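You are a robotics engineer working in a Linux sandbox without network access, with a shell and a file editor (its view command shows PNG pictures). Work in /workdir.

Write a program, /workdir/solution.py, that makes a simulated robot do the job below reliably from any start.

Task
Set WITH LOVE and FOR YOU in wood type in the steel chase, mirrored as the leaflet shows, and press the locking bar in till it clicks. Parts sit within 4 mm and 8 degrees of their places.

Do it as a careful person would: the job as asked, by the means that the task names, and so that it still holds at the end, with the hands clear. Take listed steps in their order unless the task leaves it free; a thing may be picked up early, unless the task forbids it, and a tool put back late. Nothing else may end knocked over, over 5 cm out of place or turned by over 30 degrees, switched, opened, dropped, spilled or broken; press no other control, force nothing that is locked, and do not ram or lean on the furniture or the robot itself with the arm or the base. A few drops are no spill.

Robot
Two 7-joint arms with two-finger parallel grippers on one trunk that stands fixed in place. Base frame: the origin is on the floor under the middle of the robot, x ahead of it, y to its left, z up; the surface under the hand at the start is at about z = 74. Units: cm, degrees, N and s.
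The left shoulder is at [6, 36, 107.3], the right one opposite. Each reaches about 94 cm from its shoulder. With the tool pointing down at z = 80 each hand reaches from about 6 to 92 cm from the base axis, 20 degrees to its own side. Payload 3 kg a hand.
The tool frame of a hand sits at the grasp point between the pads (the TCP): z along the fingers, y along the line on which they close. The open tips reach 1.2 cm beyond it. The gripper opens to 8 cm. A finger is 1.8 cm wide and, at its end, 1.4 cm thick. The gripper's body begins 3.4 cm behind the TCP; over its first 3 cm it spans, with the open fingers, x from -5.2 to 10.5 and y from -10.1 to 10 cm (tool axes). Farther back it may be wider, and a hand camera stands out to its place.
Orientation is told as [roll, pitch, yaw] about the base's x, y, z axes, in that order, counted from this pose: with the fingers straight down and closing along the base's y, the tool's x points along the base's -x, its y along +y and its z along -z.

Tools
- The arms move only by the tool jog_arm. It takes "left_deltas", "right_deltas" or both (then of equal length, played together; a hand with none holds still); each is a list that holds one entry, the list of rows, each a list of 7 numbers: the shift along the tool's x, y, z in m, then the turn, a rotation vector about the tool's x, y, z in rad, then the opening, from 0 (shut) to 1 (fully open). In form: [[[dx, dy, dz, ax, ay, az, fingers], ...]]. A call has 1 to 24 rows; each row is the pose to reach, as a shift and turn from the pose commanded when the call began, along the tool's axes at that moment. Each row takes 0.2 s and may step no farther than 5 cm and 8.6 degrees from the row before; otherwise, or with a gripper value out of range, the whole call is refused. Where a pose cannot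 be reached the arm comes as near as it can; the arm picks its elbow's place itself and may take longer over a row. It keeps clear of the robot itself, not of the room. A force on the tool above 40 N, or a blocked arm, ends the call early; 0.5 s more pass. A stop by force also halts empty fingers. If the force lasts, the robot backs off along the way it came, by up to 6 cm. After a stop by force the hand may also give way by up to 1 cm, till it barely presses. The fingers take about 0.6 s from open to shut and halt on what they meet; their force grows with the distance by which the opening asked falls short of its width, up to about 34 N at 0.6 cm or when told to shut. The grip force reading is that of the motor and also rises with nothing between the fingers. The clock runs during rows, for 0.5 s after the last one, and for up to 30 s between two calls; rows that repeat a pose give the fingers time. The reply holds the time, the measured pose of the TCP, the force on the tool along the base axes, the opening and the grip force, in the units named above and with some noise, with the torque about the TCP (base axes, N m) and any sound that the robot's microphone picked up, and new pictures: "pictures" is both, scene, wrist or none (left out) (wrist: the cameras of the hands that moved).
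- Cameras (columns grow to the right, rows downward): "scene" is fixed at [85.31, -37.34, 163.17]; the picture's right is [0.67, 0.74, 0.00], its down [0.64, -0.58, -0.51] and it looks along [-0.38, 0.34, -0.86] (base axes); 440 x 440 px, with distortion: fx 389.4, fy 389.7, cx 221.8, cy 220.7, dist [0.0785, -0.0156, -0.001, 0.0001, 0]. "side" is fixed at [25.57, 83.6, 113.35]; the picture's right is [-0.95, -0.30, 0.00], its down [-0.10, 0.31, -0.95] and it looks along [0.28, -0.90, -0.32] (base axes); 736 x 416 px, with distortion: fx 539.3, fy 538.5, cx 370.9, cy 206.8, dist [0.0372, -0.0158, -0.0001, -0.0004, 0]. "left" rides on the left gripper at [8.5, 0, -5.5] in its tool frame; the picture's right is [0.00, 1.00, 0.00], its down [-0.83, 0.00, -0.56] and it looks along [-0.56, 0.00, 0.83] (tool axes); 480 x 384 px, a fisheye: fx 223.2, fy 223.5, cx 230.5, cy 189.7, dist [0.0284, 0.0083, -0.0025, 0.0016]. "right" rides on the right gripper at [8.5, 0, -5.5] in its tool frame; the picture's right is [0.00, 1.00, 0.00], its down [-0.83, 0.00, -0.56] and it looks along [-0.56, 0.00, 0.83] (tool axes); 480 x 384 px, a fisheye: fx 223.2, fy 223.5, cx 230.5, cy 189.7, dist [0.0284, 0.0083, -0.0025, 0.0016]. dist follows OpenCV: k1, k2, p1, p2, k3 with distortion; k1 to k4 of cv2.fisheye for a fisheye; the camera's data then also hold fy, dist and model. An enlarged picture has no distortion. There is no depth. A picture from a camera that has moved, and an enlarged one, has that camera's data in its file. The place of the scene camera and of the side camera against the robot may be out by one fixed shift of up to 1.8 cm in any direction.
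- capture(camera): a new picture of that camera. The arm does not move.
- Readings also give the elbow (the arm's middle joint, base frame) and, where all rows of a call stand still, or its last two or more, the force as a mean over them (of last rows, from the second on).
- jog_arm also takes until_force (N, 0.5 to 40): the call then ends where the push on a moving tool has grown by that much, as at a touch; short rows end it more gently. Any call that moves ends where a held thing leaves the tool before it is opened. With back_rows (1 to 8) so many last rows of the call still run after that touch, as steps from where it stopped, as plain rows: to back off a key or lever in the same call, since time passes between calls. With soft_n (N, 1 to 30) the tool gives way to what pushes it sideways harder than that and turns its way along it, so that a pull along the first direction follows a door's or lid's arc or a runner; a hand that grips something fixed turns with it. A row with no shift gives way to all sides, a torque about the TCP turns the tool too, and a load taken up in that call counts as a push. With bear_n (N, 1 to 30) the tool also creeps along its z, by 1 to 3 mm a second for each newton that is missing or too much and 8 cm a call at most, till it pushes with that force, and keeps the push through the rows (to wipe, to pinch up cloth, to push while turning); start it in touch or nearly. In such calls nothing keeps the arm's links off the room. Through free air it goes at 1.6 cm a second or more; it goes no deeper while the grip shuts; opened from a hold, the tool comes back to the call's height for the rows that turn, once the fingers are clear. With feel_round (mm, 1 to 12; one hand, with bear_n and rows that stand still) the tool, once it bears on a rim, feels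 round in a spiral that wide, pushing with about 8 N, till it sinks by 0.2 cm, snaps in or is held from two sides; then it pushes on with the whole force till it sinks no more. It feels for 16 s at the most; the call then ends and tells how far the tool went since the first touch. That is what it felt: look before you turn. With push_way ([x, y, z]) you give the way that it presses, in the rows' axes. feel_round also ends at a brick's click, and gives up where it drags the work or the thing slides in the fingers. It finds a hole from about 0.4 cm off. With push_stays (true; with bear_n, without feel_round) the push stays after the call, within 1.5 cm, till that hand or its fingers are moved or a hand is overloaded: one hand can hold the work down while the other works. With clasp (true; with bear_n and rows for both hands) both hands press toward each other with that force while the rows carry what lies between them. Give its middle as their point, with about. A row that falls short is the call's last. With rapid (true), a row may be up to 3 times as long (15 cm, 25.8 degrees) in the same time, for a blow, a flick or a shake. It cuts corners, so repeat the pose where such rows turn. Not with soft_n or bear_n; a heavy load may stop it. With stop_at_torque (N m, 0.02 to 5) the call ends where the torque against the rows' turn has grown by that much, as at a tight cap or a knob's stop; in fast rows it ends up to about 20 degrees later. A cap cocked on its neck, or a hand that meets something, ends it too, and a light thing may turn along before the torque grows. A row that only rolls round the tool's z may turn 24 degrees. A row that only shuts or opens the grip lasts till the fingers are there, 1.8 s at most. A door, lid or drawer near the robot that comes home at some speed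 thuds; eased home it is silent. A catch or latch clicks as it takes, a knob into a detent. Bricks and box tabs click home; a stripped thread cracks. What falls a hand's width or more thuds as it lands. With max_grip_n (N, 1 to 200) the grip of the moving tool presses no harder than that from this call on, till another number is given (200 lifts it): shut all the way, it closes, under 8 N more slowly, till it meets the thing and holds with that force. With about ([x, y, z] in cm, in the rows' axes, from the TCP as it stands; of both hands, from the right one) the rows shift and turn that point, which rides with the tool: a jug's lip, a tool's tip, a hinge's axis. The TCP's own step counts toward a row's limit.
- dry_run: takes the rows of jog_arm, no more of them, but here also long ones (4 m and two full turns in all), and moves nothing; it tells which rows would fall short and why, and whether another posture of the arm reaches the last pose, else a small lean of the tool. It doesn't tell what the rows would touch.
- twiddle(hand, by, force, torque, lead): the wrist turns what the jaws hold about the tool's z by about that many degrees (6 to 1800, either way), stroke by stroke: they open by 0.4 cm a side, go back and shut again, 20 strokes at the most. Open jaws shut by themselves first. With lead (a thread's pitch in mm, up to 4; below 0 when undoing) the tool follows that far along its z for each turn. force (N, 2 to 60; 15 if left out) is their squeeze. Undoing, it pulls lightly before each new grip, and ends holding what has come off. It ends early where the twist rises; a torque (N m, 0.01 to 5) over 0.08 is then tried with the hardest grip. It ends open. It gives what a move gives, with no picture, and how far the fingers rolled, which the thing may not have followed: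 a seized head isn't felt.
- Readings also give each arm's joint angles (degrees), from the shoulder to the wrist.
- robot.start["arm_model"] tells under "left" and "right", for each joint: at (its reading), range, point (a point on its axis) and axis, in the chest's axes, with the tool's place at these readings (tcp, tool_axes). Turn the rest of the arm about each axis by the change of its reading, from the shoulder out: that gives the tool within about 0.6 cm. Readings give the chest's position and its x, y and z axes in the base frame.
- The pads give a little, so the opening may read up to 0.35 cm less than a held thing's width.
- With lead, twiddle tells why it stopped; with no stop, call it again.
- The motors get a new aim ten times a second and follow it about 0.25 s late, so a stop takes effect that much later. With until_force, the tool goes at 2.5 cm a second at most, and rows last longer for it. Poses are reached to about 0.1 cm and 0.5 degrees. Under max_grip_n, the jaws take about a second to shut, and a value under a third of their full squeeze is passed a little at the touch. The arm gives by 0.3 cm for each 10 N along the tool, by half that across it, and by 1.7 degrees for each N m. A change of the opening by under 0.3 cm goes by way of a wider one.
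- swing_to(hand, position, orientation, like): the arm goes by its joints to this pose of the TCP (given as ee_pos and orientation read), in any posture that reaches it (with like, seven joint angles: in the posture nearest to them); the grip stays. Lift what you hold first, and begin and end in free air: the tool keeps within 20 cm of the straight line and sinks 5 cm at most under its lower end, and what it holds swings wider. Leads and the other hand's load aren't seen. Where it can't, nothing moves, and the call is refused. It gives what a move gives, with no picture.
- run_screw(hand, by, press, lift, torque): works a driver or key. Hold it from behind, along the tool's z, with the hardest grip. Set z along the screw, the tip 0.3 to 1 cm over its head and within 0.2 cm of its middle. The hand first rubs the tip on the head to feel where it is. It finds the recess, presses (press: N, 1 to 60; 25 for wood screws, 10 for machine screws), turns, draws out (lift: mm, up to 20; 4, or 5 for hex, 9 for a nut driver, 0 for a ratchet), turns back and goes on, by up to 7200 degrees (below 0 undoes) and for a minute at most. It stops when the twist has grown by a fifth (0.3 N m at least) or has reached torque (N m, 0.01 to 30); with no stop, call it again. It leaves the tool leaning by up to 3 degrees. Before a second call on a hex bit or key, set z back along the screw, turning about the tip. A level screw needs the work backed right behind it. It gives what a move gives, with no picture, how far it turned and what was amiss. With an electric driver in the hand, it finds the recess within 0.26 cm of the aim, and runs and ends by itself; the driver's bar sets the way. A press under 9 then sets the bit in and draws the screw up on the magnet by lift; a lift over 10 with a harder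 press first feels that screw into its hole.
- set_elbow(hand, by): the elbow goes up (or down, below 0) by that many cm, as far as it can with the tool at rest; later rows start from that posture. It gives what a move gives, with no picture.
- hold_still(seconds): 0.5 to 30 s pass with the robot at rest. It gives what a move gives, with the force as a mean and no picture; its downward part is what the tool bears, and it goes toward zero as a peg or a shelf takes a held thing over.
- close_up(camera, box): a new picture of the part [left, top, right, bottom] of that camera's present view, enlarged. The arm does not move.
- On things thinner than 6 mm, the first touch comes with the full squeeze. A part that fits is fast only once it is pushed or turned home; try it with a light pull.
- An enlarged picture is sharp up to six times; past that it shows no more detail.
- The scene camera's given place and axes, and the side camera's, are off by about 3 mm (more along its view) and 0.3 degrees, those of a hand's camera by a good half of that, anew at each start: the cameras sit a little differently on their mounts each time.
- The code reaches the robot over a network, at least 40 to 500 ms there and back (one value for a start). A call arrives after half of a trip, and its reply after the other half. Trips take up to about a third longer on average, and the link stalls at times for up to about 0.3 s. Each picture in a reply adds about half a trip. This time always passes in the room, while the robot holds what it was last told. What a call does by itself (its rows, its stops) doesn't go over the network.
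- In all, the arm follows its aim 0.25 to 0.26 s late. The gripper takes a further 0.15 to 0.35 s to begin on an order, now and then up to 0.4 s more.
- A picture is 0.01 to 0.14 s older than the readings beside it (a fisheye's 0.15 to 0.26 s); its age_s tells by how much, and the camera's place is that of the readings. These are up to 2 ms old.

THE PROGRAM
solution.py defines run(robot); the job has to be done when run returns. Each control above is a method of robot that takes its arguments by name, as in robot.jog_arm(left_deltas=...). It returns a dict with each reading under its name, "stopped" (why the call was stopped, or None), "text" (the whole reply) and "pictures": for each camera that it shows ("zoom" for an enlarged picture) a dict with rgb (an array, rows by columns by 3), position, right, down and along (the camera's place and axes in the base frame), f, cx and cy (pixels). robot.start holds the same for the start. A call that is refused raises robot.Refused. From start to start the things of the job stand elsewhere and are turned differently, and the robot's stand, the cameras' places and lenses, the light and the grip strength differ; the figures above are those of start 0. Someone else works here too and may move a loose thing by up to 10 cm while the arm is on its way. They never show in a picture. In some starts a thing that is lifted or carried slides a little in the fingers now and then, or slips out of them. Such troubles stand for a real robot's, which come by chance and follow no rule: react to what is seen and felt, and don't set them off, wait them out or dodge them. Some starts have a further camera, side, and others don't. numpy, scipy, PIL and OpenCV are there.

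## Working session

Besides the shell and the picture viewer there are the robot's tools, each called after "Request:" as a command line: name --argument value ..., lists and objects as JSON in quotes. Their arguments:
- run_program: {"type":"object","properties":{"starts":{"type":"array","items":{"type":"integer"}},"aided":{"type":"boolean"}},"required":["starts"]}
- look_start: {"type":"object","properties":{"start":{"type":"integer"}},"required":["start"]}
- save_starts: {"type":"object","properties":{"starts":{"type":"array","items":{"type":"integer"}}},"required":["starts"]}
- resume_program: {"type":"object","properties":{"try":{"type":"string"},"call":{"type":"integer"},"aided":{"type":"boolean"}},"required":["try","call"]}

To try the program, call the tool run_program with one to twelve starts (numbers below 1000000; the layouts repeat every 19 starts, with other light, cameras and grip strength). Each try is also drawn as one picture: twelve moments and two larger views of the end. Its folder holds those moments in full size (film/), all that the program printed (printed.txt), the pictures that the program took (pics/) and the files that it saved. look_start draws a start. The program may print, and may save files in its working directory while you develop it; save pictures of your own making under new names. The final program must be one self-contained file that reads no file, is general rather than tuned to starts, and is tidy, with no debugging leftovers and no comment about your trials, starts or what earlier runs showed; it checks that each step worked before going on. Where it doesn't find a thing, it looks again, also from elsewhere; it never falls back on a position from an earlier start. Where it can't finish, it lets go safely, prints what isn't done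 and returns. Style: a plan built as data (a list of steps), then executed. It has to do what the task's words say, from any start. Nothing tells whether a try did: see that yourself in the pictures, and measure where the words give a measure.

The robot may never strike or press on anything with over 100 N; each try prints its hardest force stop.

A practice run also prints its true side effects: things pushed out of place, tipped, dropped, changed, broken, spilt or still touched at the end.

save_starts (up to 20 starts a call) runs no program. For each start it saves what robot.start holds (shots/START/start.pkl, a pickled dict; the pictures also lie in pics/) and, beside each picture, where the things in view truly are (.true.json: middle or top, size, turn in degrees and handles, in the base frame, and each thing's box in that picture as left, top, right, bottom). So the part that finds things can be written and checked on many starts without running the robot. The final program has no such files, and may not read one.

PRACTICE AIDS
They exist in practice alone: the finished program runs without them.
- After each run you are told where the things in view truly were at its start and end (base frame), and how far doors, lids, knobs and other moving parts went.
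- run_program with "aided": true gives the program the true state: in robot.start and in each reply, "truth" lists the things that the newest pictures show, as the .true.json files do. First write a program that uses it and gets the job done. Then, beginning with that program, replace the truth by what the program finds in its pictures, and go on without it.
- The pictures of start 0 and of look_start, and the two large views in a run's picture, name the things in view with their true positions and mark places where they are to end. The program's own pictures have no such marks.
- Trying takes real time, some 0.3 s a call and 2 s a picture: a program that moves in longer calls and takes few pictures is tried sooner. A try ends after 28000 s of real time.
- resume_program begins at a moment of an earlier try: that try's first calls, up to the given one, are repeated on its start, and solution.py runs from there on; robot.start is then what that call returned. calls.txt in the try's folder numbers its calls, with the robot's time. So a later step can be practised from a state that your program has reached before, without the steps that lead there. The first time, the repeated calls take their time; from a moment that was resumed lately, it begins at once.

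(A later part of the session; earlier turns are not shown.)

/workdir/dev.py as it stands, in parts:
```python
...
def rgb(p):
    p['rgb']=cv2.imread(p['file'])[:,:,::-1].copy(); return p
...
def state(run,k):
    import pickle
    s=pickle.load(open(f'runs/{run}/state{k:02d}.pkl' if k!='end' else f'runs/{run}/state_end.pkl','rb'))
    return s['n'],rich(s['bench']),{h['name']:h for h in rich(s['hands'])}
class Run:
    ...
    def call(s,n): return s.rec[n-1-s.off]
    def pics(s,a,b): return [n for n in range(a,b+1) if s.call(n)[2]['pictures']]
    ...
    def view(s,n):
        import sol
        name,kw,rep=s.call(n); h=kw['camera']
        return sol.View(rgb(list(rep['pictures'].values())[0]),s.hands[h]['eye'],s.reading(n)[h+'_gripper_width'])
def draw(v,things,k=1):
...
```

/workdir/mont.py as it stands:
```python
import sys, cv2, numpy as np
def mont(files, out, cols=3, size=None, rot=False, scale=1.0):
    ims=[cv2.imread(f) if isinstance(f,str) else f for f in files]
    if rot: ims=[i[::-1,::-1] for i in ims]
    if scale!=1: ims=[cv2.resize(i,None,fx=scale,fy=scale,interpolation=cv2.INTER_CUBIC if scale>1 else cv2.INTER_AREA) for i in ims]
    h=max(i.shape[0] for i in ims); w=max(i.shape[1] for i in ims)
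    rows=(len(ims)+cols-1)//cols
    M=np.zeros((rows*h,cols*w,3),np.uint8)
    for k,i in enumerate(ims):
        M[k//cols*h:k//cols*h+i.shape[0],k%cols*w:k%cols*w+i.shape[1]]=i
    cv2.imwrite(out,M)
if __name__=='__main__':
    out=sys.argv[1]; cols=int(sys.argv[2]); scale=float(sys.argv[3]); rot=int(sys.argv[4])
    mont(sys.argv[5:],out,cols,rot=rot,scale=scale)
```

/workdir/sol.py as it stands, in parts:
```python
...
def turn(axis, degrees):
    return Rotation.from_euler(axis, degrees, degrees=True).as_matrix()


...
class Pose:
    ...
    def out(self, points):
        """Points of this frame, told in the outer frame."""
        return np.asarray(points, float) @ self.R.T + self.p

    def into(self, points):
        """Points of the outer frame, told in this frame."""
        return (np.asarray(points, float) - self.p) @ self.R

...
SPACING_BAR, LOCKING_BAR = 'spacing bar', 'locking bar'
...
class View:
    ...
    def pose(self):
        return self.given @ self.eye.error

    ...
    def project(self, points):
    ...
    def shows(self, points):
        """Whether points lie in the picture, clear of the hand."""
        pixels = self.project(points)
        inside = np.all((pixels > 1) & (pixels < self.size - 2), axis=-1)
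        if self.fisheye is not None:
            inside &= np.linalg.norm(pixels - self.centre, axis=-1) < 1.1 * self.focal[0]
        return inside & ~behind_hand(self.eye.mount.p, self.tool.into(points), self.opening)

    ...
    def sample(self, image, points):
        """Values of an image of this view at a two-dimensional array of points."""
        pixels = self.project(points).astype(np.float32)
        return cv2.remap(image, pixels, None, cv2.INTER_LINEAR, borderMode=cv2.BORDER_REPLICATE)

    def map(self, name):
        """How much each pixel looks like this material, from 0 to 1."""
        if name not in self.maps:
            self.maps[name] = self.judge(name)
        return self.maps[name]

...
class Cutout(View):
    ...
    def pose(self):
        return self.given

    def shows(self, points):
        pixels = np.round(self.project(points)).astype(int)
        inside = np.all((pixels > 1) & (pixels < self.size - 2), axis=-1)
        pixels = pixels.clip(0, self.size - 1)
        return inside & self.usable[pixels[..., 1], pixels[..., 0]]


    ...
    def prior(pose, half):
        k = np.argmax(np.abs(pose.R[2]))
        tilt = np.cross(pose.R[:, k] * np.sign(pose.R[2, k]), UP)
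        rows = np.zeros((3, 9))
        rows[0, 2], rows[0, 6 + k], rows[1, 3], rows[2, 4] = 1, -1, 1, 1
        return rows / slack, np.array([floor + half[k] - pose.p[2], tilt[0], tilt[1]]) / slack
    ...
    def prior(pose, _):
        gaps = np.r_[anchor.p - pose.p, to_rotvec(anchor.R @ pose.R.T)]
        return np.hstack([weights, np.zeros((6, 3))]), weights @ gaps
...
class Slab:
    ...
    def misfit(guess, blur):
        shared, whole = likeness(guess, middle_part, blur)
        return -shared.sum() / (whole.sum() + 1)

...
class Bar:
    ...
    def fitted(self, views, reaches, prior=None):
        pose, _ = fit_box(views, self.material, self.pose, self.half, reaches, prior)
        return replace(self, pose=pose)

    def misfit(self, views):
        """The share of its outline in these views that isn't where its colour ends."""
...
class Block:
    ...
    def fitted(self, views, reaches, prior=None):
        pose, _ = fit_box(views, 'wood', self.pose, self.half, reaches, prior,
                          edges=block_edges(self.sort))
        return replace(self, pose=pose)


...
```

```bash
cd /workdir; ./lg 014_start9 'STEP 19' 18 200 | grep -v 'mat \[\|clear_h\|> insp\|> survey'; echo; ./lg 014_start0 'STEP 17' 18 200 | grep -v 'mat \[\|clear_h\|> insp\|> survey'
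```

```text
1034 ==== STEP 19 locking bar [3.4 0. ]
1059 inspect sp 0.00,0.00 0; W 0.46,0.04 -0; I 0.10,-0.03 1; T 0.12,-0.09 1; H 0.44,-0.08 0; sp 0.03,0.04 6; L 0.37,-0.28 1; O 0.50,-0.26 -1; V 0.90,-0.17 2; E 0.65,-0.05 -1; he -0.02,-0.12 0; F -0.05
1064 > pick right locking bar@[34.57 -6.57 74.99] tilt5 yaw103.3 take [34.76 -6.33 77.14] yaw13.3 roll-4.9 open3.2 leave [57. 0.56 77.97] yaw0.1
1065 > confirm right locking bar@[34.57 -6.57 74.99] tilt5 yaw103.3
1068 ! confirm the locking bar is not where it was
1068 ! pick the locking bar is not where it was
1068 !! the locking bar is not where it was
1093 inspect sp 0.00,0.00 0; W -0.01,-0.04 -0; I -0.00,0.01 0; T 0.00,0.01 -0; H -0.01,-0.01 -0; sp 0.02,-0.14 -6; L 0.00,-0.01 -0; O 0.03,0.01 2; V 0.02,-0.00 0; E 0.02,0.00 -0; he 0.01,0.01 0; F 0.0
1116 S@[ 52.99 -20.88 75.98] yaw-83.8
1116 R@[50.29 -1.54 76.28] yaw-89.6
1116 space@[50.23 0.34 76.22] yaw-89.8
1116 Y@[50.27 1.97 76.28] yaw-90.2
1116 O@[50.27 4.13 76.28] yaw-90.4

1172 ==== STEP 17 U [-3.08 6.03]
1172 > stage U@[76.69 12.29 75.12] tilt90 yaw-13.4 rivH(1),R(1),R(1)
1173 > pick left U@[76.69 12.29 75.12] tilt90 yaw-13.4 rivH(1),R(1),R(1) take [76.34 12.23 76.42] yaw8.8 lean-15.0 open3.1 leave [61.94 17.9 77.32] yaw-100.0 lean-15.0
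1174 > confirm left U@[76.69 12.29 75.12] tilt90 yaw-13.4 rivH(1),R(1),R(1)
1175 = True U@[76.71 12.24 75.12] tilt90 yaw-12.7 rivH(1),R(1),R(1) in chase [13.43 11.68 -1. ] mf 0.03
1179 jog {'uf': 3.0} [76.35 12.2 76.33] [ 0.1 -14.9 9.1] F [-0.3 1. 0.3] w 3.48 
1183 > put_down left [61.88 17.56 76.02] yaw-100.0 leannan
1186 jog {'uf': 2.5} [61.97 17.92 77.28] [ 0.2 -15. -100. ] F [-1. -0.1 -0.2] w 2.46 STOP12
1191 > study U@[61.91 17.58 76.03] tilt90 yaw-20.5 rivH(-0),R(-0),R(-0)
1203 = [U@[62.2 17.52 76.02] tilt90 yaw-73.3 rivR(1),O(1),R(1),H(1)] mf 0.04
1203 > stage U@[62.2 17.52 76.02] tilt90 yaw-73.3 rivR(1),O(1),R(1),H(1)
1204 > pick left U@[62.2 17.52 76.02] tilt90 yaw-73.3 rivR(1),O(1),R(1),H(1) take [62.03 16.5 76.88] yaw-99.8 lean50.0 open3.1 leave [61.99 18.22 77.33] yaw-100.0 lean-30.0
1206 > confirm left U@[62.2 17.52 76.02] tilt90 yaw-73.3 rivR(1),O(1),R(1),H(1)
1207 = True U@[62.17 17.54 76.02] tilt90 yaw-113.0 rivR(1),O(1),R(1),H(1) in chase [-1.11 16.99 -0.1 ] mf 0.02
1211 jog {'uf': 3.0} [62.08 16.55 77.47] [ -0.2 49.9 -100.2] F [-0.1 -0.6 0.3] w 4.15 STOP9
1211 ! pick the fingers met something on the way to the U
1211 ! stage the fingers met something on the way to the U
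1211 !! the fingers met something on the way to the U
```

```bash
cd /workdir; cat > t33.py <<'E'
from dev import *
import sol
from sol import *
np.set_printoptions(precision=2, suppress=True, linewidth=200)
R=Run('014_start9',19); bar=[t for t in R.bench.things if t.sort==LOCKING_BAR][0]
V=[R.view(n) for n in R.pics(1066,1068)]
f=bar.fitted(V,(0.7,0.5,0.3,0.15,0.1),R.bench.prior(bar)); print(bar.pose.p,f.pose.p,f.pose.R[2],[f.misfit([v]) for v in V])
row=[cv2.resize(draw(v,[f]),(300,300)) for v in V]+[cv2.resize(cv2.cvtColor((v.map('green')*255).astype(np.uint8),cv2.COLOR_GRAY2BGR),(300,300)) for v in V[:2]]
R=Run('014_start6',19)
V=[R.view(n) for n in R.pics(1613,1617)]; print(len(V))
V2=[R.view(n) for n in R.pics(1708,1712)]; print(len(V2))
row2=[cv2.resize(v.rgb[:,:,::-1],(300,300)) for v in (V+V2)][:5]
while len(row2)<5: row2.append(row[0]*0)
E=[t for t in R.bench.things if t.sort=='E'][0]; print(E.pose.p)
row3=[]
for n in R.pics(1393,1420):
    v=R.view(n); c=v.project(E.pose.p)
    if np.all(np.abs(c-v.size/2)<30): row3+=[cv2.resize(draw(v,[E]),(300,300)),cv2.resize(cv2.cvtColor((v.map('wood')*255).astype(np.uint8),cv2.COLOR_GRAY2BGR),(300,300))]
while len(row3)<5: row3.append(row[0]*0)
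cv2.imwrite('w/a.png',np.vstack([np.hstack(r[:5]) for r in (row,row2,row3)]))
E
OMP_NUM_THREADS=1 python3 t33.py
```

```text
[34.57 -6.57 74.99] [34.7  -6.62 75.03] [-0.08 -0.01  1.  ] [np.float64(0.31818181818181823), np.float64(0.6190476190476191), np.float64(0.6818181818181819)]
3
3
[50.7   8.79 76.26]
```

View /workdir/w/a.png

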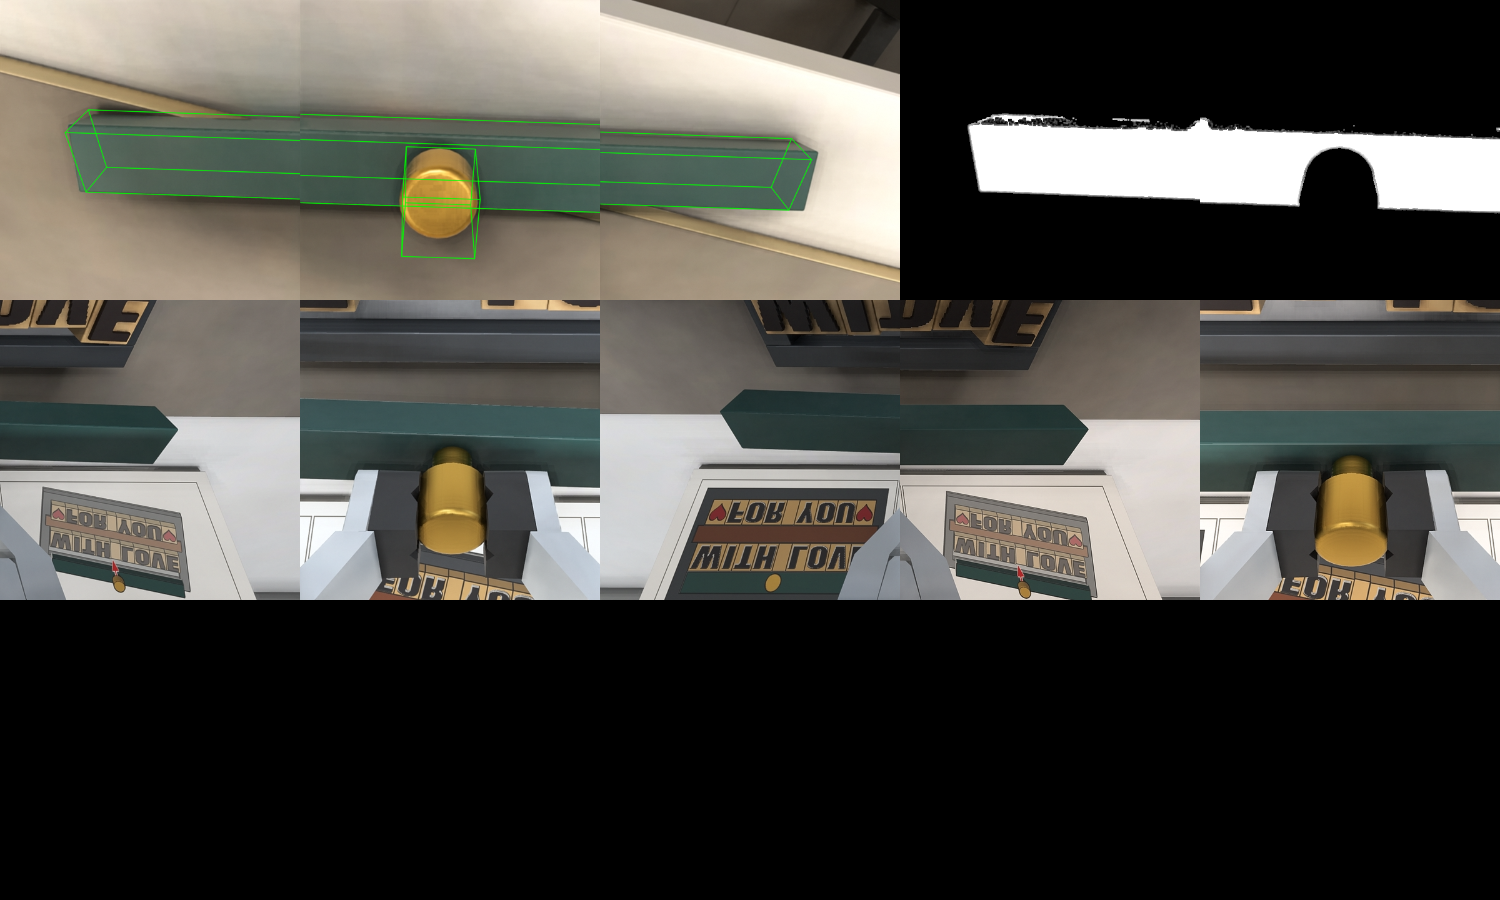

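```bash
cd /workdir; cat > t34.py <<'E'
from dev import *
import sol,os
from sol import *
np.set_printoptions(precision=2, suppress=True, linewidth=200)
for run in ('014_start3','014_start9'):
  R=Run(run,10); ch=R.bench.chase; n0=state(run,10)[0]; n1=state(run,19)[0] if run[-1]=='3' else 1034
  for n in range(n0,n1):
    name,kw,rep=R.call(n)
    if name=='jog_arm':
        h='left' if 'left_deltas' in kw else 'right'; rows=kw[h+'_deltas'][0]
        if len(rows)==1 and abs(rows[0][-1]*8-2.9)<.01:
            a=[R.call(n+k)[2] for k in (-2,-1,0,1)]
            print(run[-1],h[0],ch.into(a[0][h+'_ee_pos']),np.array(a[0][h+'_orientation'])[:2],'w',[x[h+'_gripper_width'] for x in a],'gf',[x[h+'_gripper_force'] for x in a[:2]],'dt',np.diff([x['t'] for x in a]),'x',np.array([ch.into(x[h+'_ee_pos'])[0] for x in a[2:]]))
E
OMP_NUM_THREADS=1 python3 t34.py
```

```text
3 l [-3.06 -7.99  1.79] [ 0.2 -0.3] w [2.48, 2.53, 2.93, 2.93] gf [20.0, 10.6] dt [1.2 1.3 1.6] x [-3.05 -3.17]
3 r [-3.15 -5.83  1.8 ] [0.  0.2] w [2.45, 2.5, 2.9, 2.9] gf [20.1, 10.1] dt [1.2 1.3 1.5] x [-3.15 -3.11]
3 r [-3.1  -4.08  1.7 ] [0.  0.1] w [2.47, 2.49, 2.88, 2.88] gf [19.5, 10.9] dt [1.2 1.3 1.6] x [-3.11 -3.15]
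3 l [-3.1  -1.68  1.76] [0.1 0.1] w [2.49, 2.52, 2.9, 2.9] gf [19.7, 10.9] dt [1.2 1.3 1.6] x [-3.09 -3.12]
3 l [-3.07  0.36  1.7 ] [-0.1  0.2] w [2.45, 2.48, 2.87, 2.87] gf [20.1, 10.4] dt [1.3 1.2 1.5] x [-3.07 -3.06]
3 l [-2.98  1.59  1.73] [-0.2  0.4] w [2.45, 2.49, 2.91, 2.91] gf [19.9, 10.6] dt [1.2 1.3 1.5] x [-2.97 -2.92]
3 l [-3.03  3.91  1.71] [-0.1  0.5] w [2.5, 2.5, 2.92, 2.92] gf [20.2, 8.9] dt [1.2 1.3 1.6] x [-3.03 -3.11]
3 l [-3.11  6.19  1.66] [0.1 0.1] w [2.49, 2.51, 2.86, 2.86] gf [20.3, 10.7] dt [1.2 1.3 1.5] x [-3.11 -3.12]
3 l [-3.06  8.3   1.75] [ 0.  -0.2] w [2.51, 2.48, 2.91, 2.91] gf [19.9, 8.7] dt [1.3 1.3 1.5] x [-3.08 -3.09]
9 l [-3.03 -8.01  1.68] [-0.1 -0.1] w [2.47, 2.51, 2.88, 2.88] gf [33.4, 17.5] dt [1.5 1.6 1.8] x [-3.03 -3.06]
9 r [-3.08 -5.93  1.82] [ 0.1 -0.4] w [2.43, 2.49, 2.87, 2.87] gf [32.8, 18.1] dt [1.4 1.4 1.8] x [-3.17 -3.14]
9 l [-3.08 -3.92  1.71] [-0.1  0.4] w [2.46, 2.46, 2.89, 2.89] gf [33.6, 17.7] dt [1.5 1.3 1.8] x [-3.1  -3.14]
9 l [-3.05 -1.93  1.67] [-0.4  0. ] w [2.43, 2.49, 2.88, 2.88] gf [33.1, 17.5] dt [1.4 1.7 1.8] x [-3.06 -3.02]
9 r [-3.11  0.    1.82] [0.  0.1] w [2.43, 2.42, 2.82, 2.82] gf [33.2, 17.4] dt [1.5 1.3 1.8] x [-3.11 -3.17]
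9 r [-3.    1.74  1.72] [0.1 0.2] w [2.45, 2.46, 2.89, 2.89] gf [33.0, 17.7] dt [1.5 1.4 1.7] x [-3.05 -3.17]
9 l [-3.1   3.98  1.84] [-0.3 -0.2] w [2.45, 2.48, 2.89, 2.89] gf [32.7, 17.6] dt [1.5 1.7 1.7] x [-3.1  -3.17]
9 l [-2.99  6.07  1.75] [0.1 0.2] w [2.42, 2.5, 2.88, 2.88] gf [32.4, 17.7] dt [1.5 1.7 1.7] x [-2.99 -3.01]
9 r [-3.03  8.27  1.65] [-0.4 -0.3] w [2.44, 2.51, 2.87, 2.87] gf [33.1, 17.0] dt [1.5 1.3 1.8] x [-3.03 -3.09]
```

```bash
cd /workdir; cat > t35.py <<'E'
from dev import *
import sol,os,re
from sol import *
np.set_printoptions(precision=2, suppress=True, linewidth=200)
for run,n in (('014_start9',1066),('014_start3',850),('014_start6',1600),('014_start6',1699)):
    R=Run(run,19); bar=[t for t in R.bench.things if t.sort==LOCKING_BAR][0]
    if n==1600: bar.pose=Pose(np.array([37.7,-0.21,75.5]),turn('z',87.7))
    if n==1699: bar.pose=Pose(np.array([36.56,1.05,75.49]),turn('z',-92))
    for v in [R.view(k) for k in R.pics(n,n+2)][::2]:
        f=bar.fitted([R.view(k) for k in R.pics(n,n+2)],(0.7,0.5,0.3,0.15,0.1),R.bench.prior(bar))
        lg=np.log(cv2.GaussianBlur(v.rgb.astype(np.float32),(0,0),1.5)+6)-v.eye.tint.astype(np.float32)
        s=np.sign(f.pose.into(v.pose.p)[1]); out=[]
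        for name,(y,z) in dict(top=(0,.6),side=(s*.9,0.1),shadow=(s*1.2,-.6),far=(-s*1.8,-.6)).items():
            P=f.pose.out([[(x,y,z) for x in np.linspace(-8.5,8.5,40)]]); ok=v.shows(P)
            if ok.any(): c=np.median(v.sample(lg,P)[ok],axis=0); out.append(f'{name} {np.array([c[0]-c[1],c[1]-c[2],-c.mean()])}')
        print(run[-1],*out)
E
OMP_NUM_THREADS=1 python3 t35.py
```

```text
9 top [-0.29 -0.04  0.22] side [-0.19 -0.04  0.1 ] shadow [-0.12 -0.02  0.01] far [-0.16 -0.01  0.5 ]
9 top [-0.36 -0.06  0.21] side [-0.23 -0.04  0.19] shadow [-0.08 -0.08 -0.25] far [-0.17 -0.04  0.19]
3 top [-0.31 -0.04  0.11] side [-0.23 -0.03  0.7 ] shadow [-0.08 -0.06  0.07] far [-0.07 -0.08 -0.56]
3 top [-0.28 -0.04  0.57] side [-0.24 -0.02  1.  ] shadow [-0.08 -0.05  0.32] far [-0.08 -0.05  0.01]
6 top [-0.26 -0.06  0.22] side [-0.28  0.05  1.29] shadow [-0.    0.02  0.77] far [-0.03 -0.    0.24]
6 top [-0.35 -0.05  0.36] side [-0.31  0.03  1.32] shadow [0.03 0.05 0.94] far [-0.02 -0.01  0.04]
6 top [-0.39 -0.04  0.65] side [-0.4  -0.04  1.  ] shadow [-0.05 -0.03  0.6 ] far [0.07 0.04 1.02]
6 top [-0.36 -0.03  0.38] side [-0.3  -0.02  0.82] shadow [-0.04 -0.    0.1 ] far [-0.    0.01  0.9 ]
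```

```bash
cd /workdir; ls; wc -l src/*.py; cat w/opt.py; cat src/a_base.py src/b_const.py src/c_view.py
```

```text
build.py
dbg.py
dev.py
e.py
ed.py
lg
mock.py
mont.py
pics
plansim.py
runs
shots
sol.py
solution.py
src
start0
survey.py
t1.py
t10.py
t11.py
t12.py
t13.py
t2.py
t20.py
t21.py
t22.py
t23.py
t24.py
t25.py
t26.py
t27.py
t28.py
t2b.py
t3.py
t30.py
t31.py
t32.py
t33.py
t34.py
t35.py
t4.py
t5.py
t6.py
t7.py
t8.py
t9.py
w
    85 src/a_base.py
    36 src/b_const.py
   191 src/c_view.py
   117 src/cc_fit.py
    85 src/d_chase.py
    27 src/e1.py
    17 src/e2.py
    26 src/e3.py
    16 src/e4.py
    47 src/e5.py
    55 src/explib.py
   136 src/f_bench.py
   232 src/g_type.py
   181 src/h_hand.py
   122 src/i_bench.py
   144 src/j_ways.py
   281 src/k_work.py
   360 src/l_set.py
  2158 total
STOP_STEP=99
import contextlib
import functools
import itertools
import re
from dataclasses import dataclass, field, replace

import cv2
import numpy as np
from scipy.optimize import minimize
from scipy.spatial.transform import Rotation

UP = np.array([0.0, 0.0, 1.0])
DOWNWARD = np.diag([-1.0, 1.0, -1.0])  # the tool's axes at orientation [0, 0, 0]


class Trouble(Exception):
    """A step did not work out; the text says how."""


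def turn(axis, degrees):
    return Rotation.from_euler(axis, degrees, degrees=True).as_matrix()


def from_rotvec(vector):
    return Rotation.from_rotvec(vector).as_matrix()


def to_rotvec(matrix):
    return Rotation.from_matrix(matrix).as_rotvec()


def angle_between(a, b):
    """The turn in degrees that takes one set of axes to the other."""
    return np.degrees(np.arccos(np.clip((np.sum(a * b) - 1) / 2, -1, 1)))


def wrap(degrees):
    return (degrees + 180) % 360 - 180


def heading(vector):
    return np.degrees(np.arctan2(vector[1], vector[0]))


def unit(vector):
    return vector / np.linalg.norm(vector, axis=-1, keepdims=True)


def tool_axes(yaw, lean=0.0):
    """Fingers down at this yaw; a lean above zero raises the hand's camera."""
    return turn('z', yaw) @ DOWNWARD @ turn('y', lean)


@dataclass
class Pose:
    p: np.ndarray
    R: np.ndarray = field(default_factory=lambda: np.eye(3))

    def __matmul__(self, other):
        return Pose(self.p + self.R @ other.p, self.R @ other.R)

    def inverse(self):
        return Pose(-self.R.T @ self.p, self.R.T)

    def out(self, points):
        """Points of this frame, told in the outer frame."""
        return np.asarray(points, float) @ self.R.T + self.p

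    def into(self, points):
        """Points of the outer frame, told in this frame."""
        return (np.asarray(points, float) - self.p) @ self.R

    def shifted(self, by):
        return Pose(self.p + by, self.R)

    def raised(self, by):
        return self.shifted(UP * by)

    def backed(self, by):
        """A tool pose drawn back along its fingers."""
        return self.shifted(-self.R[:, 2] * by)


def box_corners(half):
    return np.array(list(itertools.product((-1, 1), repeat=3))) * half


# ---------------------------------------------------------------- the hand and the parts, in cm

TIP = 1.22           # the fingertips reach this far beyond the TCP
FINGER_WIDTH = 1.8
FINGER_THICKNESS = 1.4
FULL_OPENING = 8.0
WRIST = 21.0         # behind the TCP
REACH = (26, 82)     # from the shoulder to the wrist
GIVE = np.array([0.015, 0.015, 0.03])  # of the arm, for each newton along the tool's axes

# The chase's frame: origin in the middle, level with the top of its walls; x across the lines.
CHASE_INSIDE = np.array([4.42, 9.29])  # half sides
CHASE_WALL = 1.23
CHASE_DEPTH = 0.9
NOTCH_X, NOTCH_HALF, NOTCH_DEPTH = -0.94, 0.84, 0.72
MAT_BELOW, TABLE_BELOW = 1.2, 2.1      # under the top of the chase's walls
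LEAFLET_HALF = np.array([16.0, 22.5, 8.0])  # up the sheet, across it, and into its stand

SPACING_BAR, LOCKING_BAR = 'spacing bar', 'locking bar'
BARS = {SPACING_BAR: ('brown', (19.9, 1.6, 1.2)), LOCKING_BAR: ('green', (18.4, 1.8, 1.2))}
KNOB_WIDTH, KNOB_HEIGHT = 1.6, 2.0

TABLE_HEIGHT = 74.0  # roughly
FAR_LINE, NEAR_LINE, LOCKING_X = 1.34, -3.08, 3.4
BELOW_RIM = 0.75     # a part that is less high over the bed has entered its slot
MOST_SETBACKS = 6    # at one step
HOVER = 6.0          # the hand looks at a thing from this far over its hold

# Where the left hand stands to look, from the chase: offset, yaw and lean. The right is mirrored.
CHASE_STATIONS = [((-13, 12, 22), 0, 0), ((-3, 0, 13), 10, 10), ((0, 2, 14), 90, 0), ((-1, 0, 16), 90, 30), ((0, 0, 12), 170, 0)]
SURVEY_STATIONS = [((-16, 20, 22), 0), ((-5, 32, 22), 90), ((4, 22, 22), 170)]
PROOF_STATIONS = [(3, 0, 0), (-1, -5, 90)]  # x, y from the blocks that are looked at, and yaw
# Where the TCP may stand, in the tool's axes, from a block that is studied.
STUDY_OFFSETS = np.array([(3, 0, -7), (0, 0, -8), (3, 0, -12), (-2, 0, -12), (0, 0, -18)], float)


# ---------------------------------------------------------------- pictures

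CUT_SCALE = 30  # pixels to the cm in a cutout

# Each material as margins that are all above zero where a pixel has its colour. red and yellow
# are log(R/G) and log(G/B), dark is minus the log brightness, all counted from the mat's colour.
MATERIALS = {
    'wood': lambda red, yellow, dark: (8 * (red + yellow - 0.2 - 0.2 * np.clip(dark, -0.45, 0)),
                                       10 * (yellow - 1.15 * red + 0.03), 15 * (red + 0.01),
                                       3 * (1.7 - dark)),
    'brown': lambda red, yellow, dark: (10 * (red - 0.14), 10 * (1.15 * red - 0.03 - yellow),
                                        15 * yellow, 5 * (0.55 - red)),
    'green': lambda red, yellow, dark: (10 * (yellow - red - 0.13), 10 * (-red - 0.11)),
    'red': lambda red, yellow, dark: (3 * (red - 0.55), 3 * (red - 2.5 * yellow - 0.3)),
    'ink': lambda red, yellow, dark: (3 * (dark - 0.55), 4 * (0.25 - red - yellow)),
}
# The two colour channels whose difference steps up at the border of a material.
CHANNELS = {'wood': (1, 2), 'brown': (0, 1), 'green': (1, 0)}


@dataclass
class Eye:
    """What has been learnt about a hand's camera."""
    mount: Pose                      # as given, in the tool's frame
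    error: Pose = field(default_factory=lambda: Pose(np.zeros(3)))
    tint: np.ndarray = field(default_factory=lambda: np.zeros(3))  # log colour of the mat


def camera_pose(picture):
    axes = np.stack([picture['right'], picture['down'], picture['along']], axis=1)
    return Pose(np.array(picture['position'], float), Rotation.from_matrix(axes).as_matrix())


def behind_hand(lens, points, opening):
    """Whether the fingers or the palm hide points from the lens, all in the tool's frame."""
    ray, hidden = points - lens, False
    for x in (1.1, -1.1):
        share = (lens[0] - x) / np.maximum(-ray[..., 0], 1e-6)
        out = np.abs(lens[1] + ray[..., 1] * share) - opening / 2
        up = TIP - (lens[2] + ray[..., 2] * share)
        finger = (up > -0.3) & (out > -0.15) & (out < FINGER_THICKNESS + 0.4 + 0.4 * up)
        hidden = hidden | (share < 1) & (finger | (up > 3.9) & (x > 0))
    return hidden


class View:
    """A picture of a hand's camera, with its geometry and its colour maps."""

    def __init__(self, picture, eye, opening, given=None):
        self.rgb = np.asarray(picture['rgb'])
        self.eye, self.opening = eye, opening
        self.given = given or camera_pose(picture)
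        self.tool = self.given @ eye.mount.inverse()
        self.focal = np.array([picture['f'], picture.get('fy', picture['f'])])
        self.centre = np.array([picture['cx'], picture['cy']])
        self.fisheye = picture['dist'] if picture.get('model') == 'fisheye' else None
        self.size = np.array(self.rgb.shape[1::-1])
        self.maps = {}

    @property
    def pose(self):
        return self.given @ self.eye.error

    def sharpness(self, point):
        """Pixels to the cm at a point."""
        return self.focal[0] / np.linalg.norm(point - self.pose.p, axis=-1)

    def project(self, points):
        local = self.pose.into(points)
        across, depth = local[..., :2], local[..., 2:]
        if self.fisheye is None:
            return self.centre + self.focal * across / np.maximum(depth, 1e-3)
        radius = np.linalg.norm(across, axis=-1, keepdims=True) + 1e-9
        angle = np.arctan2(radius, depth)
        bent = angle * np.polyval([*self.fisheye[::-1], 1], angle ** 2)
        return self.centre + self.focal * across * bent / radius

    def shows(self, points):
        """Whether points lie in the picture, clear of the hand."""
        pixels = self.project(points)
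        inside = np.all((pixels > 1) & (pixels < self.size - 2), axis=-1)
        if self.fisheye is not None:
            inside &= np.linalg.norm(pixels - self.centre, axis=-1) < 1.1 * self.focal[0]
        return inside & ~behind_hand(self.eye.mount.p, self.tool.into(points), self.opening)

    def paint(self, image, outlines, value):
        loops = [np.round(self.project(loop).clip(-2000, 2000) * 16).astype(np.int32)
                 for loop in outlines]
        cv2.fillPoly(image, loops, value, shift=4)

    def paint_solid(self, image, corners, value):
        pixels = np.round(self.project(corners).clip(-2000, 2000) * 16).astype(np.int32)
        cv2.fillConvexPoly(image, cv2.convexHull(pixels), value, shift=4)

    def cover(self, things, rim=1):
        """A mask of the pixels that these things take, with a rim of so many pixels."""
        image = np.zeros(self.size[::-1], np.uint8)
        for thing in things:
            for pose, half in thing.boxes():
                corners = pose.out(box_corners(half))
                if self.pose.into(corners)[:, 2].min() > 0:
                    self.paint_solid(image, corners, 1)
        return cv2.dilate(image, np.ones((2 * rim + 1, 2 * rim + 1)))

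    def sample(self, image, points):
        """Values of an image of this view at a two-dimensional array of points."""
        pixels = self.project(points).astype(np.float32)
        return cv2.remap(image, pixels, None, cv2.INTER_LINEAR, borderMode=cv2.BORDER_REPLICATE)

    def map(self, name):
        """How much each pixel looks like this material, from 0 to 1."""
        if name not in self.maps:
            self.maps[name] = self.judge(name)
        return self.maps[name]

    def judge(self, name):
        if name == 'face':
            return np.maximum(self.map('ink'), self.map('red'))
        smooth = cv2.GaussianBlur(self.rgb.astype(np.float32), (0, 0), 0.7)
        logs = np.log(smooth + 6) - self.eye.tint.astype(np.float32)
        dark = -logs.mean(axis=2)
        if name == 'dark':  # not bounded: minus the brightness, that of the mat being 1
            return -np.exp(-dark)
        margins = MATERIALS[name](logs[..., 0] - logs[..., 1], logs[..., 1] - logs[..., 2], dark)
        rough = np.clip(0.5 + np.min(margins, axis=0), 0, 1)
        if self.fisheye is not None or name not in CHANNELS:
            return rough
        # Blur leaves a border half way up the step in colour.
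        square, mask = np.ones((5, 5)), (rough > 0.5).astype(np.uint8)
        step = np.subtract(*(np.exp(logs[..., k]) for k in CHANNELS[name]))
        low, high = cv2.erode(step, square), cv2.dilate(step, square)
        border = (step - low) / np.maximum(high - low, 0.04)
        return np.where(cv2.erode(mask, square), 1, border * cv2.dilate(mask, np.ones((3, 3))))


class Cutout(View):
    """The part of a view round a point, as a camera aimed there would show it."""

    def __init__(self, view, point, radius):
        camera, side = view.pose, int(2 * radius * CUT_SCALE)
        distance = np.linalg.norm(point - camera.p)
        along = (point - camera.p) / distance
        right = unit(np.cross(camera.R[:, 1], along))
        self.given = Pose(camera.p, np.stack([right, np.cross(along, right), along], axis=1))
        self.eye, self.fisheye, self.maps = Eye(None, tint=view.eye.tint), None, {}
        self.focal = np.full(2, CUT_SCALE * distance)
        self.centre, self.size = np.full(2, (side - 1) / 2), np.full(2, side)
        cells = side // 2
        half = (side / 2) * (1 - 1 / cells) / CUT_SCALE
        sheet = level_grid((0, 0), (half, half), distance, 2 * half / (cells - 1))
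        sheet = self.given.out(sheet.swapaxes(0, 1))
        pixels = cv2.resize(view.project(sheet).astype(np.float32), (2 * side, 2 * side))
        self.rgb = cv2.resize(cv2.remap(view.rgb, pixels, None, cv2.INTER_LINEAR), (side, side),
                              interpolation=cv2.INTER_AREA)
        self.usable = cv2.resize(view.shows(sheet).astype(np.float32), (side, side)) > 0.99

    @property
    def pose(self):
        return self.given

    def shows(self, points):
        pixels = np.round(self.project(points)).astype(int)
        inside = np.all((pixels > 1) & (pixels < self.size - 2), axis=-1)
        pixels = pixels.clip(0, self.size - 1)
        return inside & self.usable[pixels[..., 1], pixels[..., 0]]


def level_grid(centre, half, z, step):
    """Points of a level plane; x runs along the first index and y along the second."""
    xs, ys = (c + np.arange(-h, h + step / 2, step) for c, h in zip(centre, half))
    return np.stack([*np.meshgrid(xs, ys, indexing='ij'), np.full((len(xs), len(ys)), z)], -1)


def patches(mask, grid):
    """The points of a grid, grouped by the connected parts of a mask."""
    count, labels = cv2.connectedComponents(mask.astype(np.uint8))
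    return [grid[labels == k] for k in range(1, count)]


def morph(mask, operation, width):
    disc = cv2.getStructuringElement(cv2.MORPH_ELLIPSE, (width, width))
    return cv2.morphologyEx(mask.astype(np.uint8), operation, disc) > 0


def seen_share(views, grid, test):
    """For each point, the share of the views showing it in which it passes a test."""
    shown = np.array([view.shows(grid) for view in views])
    passed = np.array([test(view) for view in views])
    return (shown * passed).sum(0) / np.maximum(shown.sum(0), 1)
```

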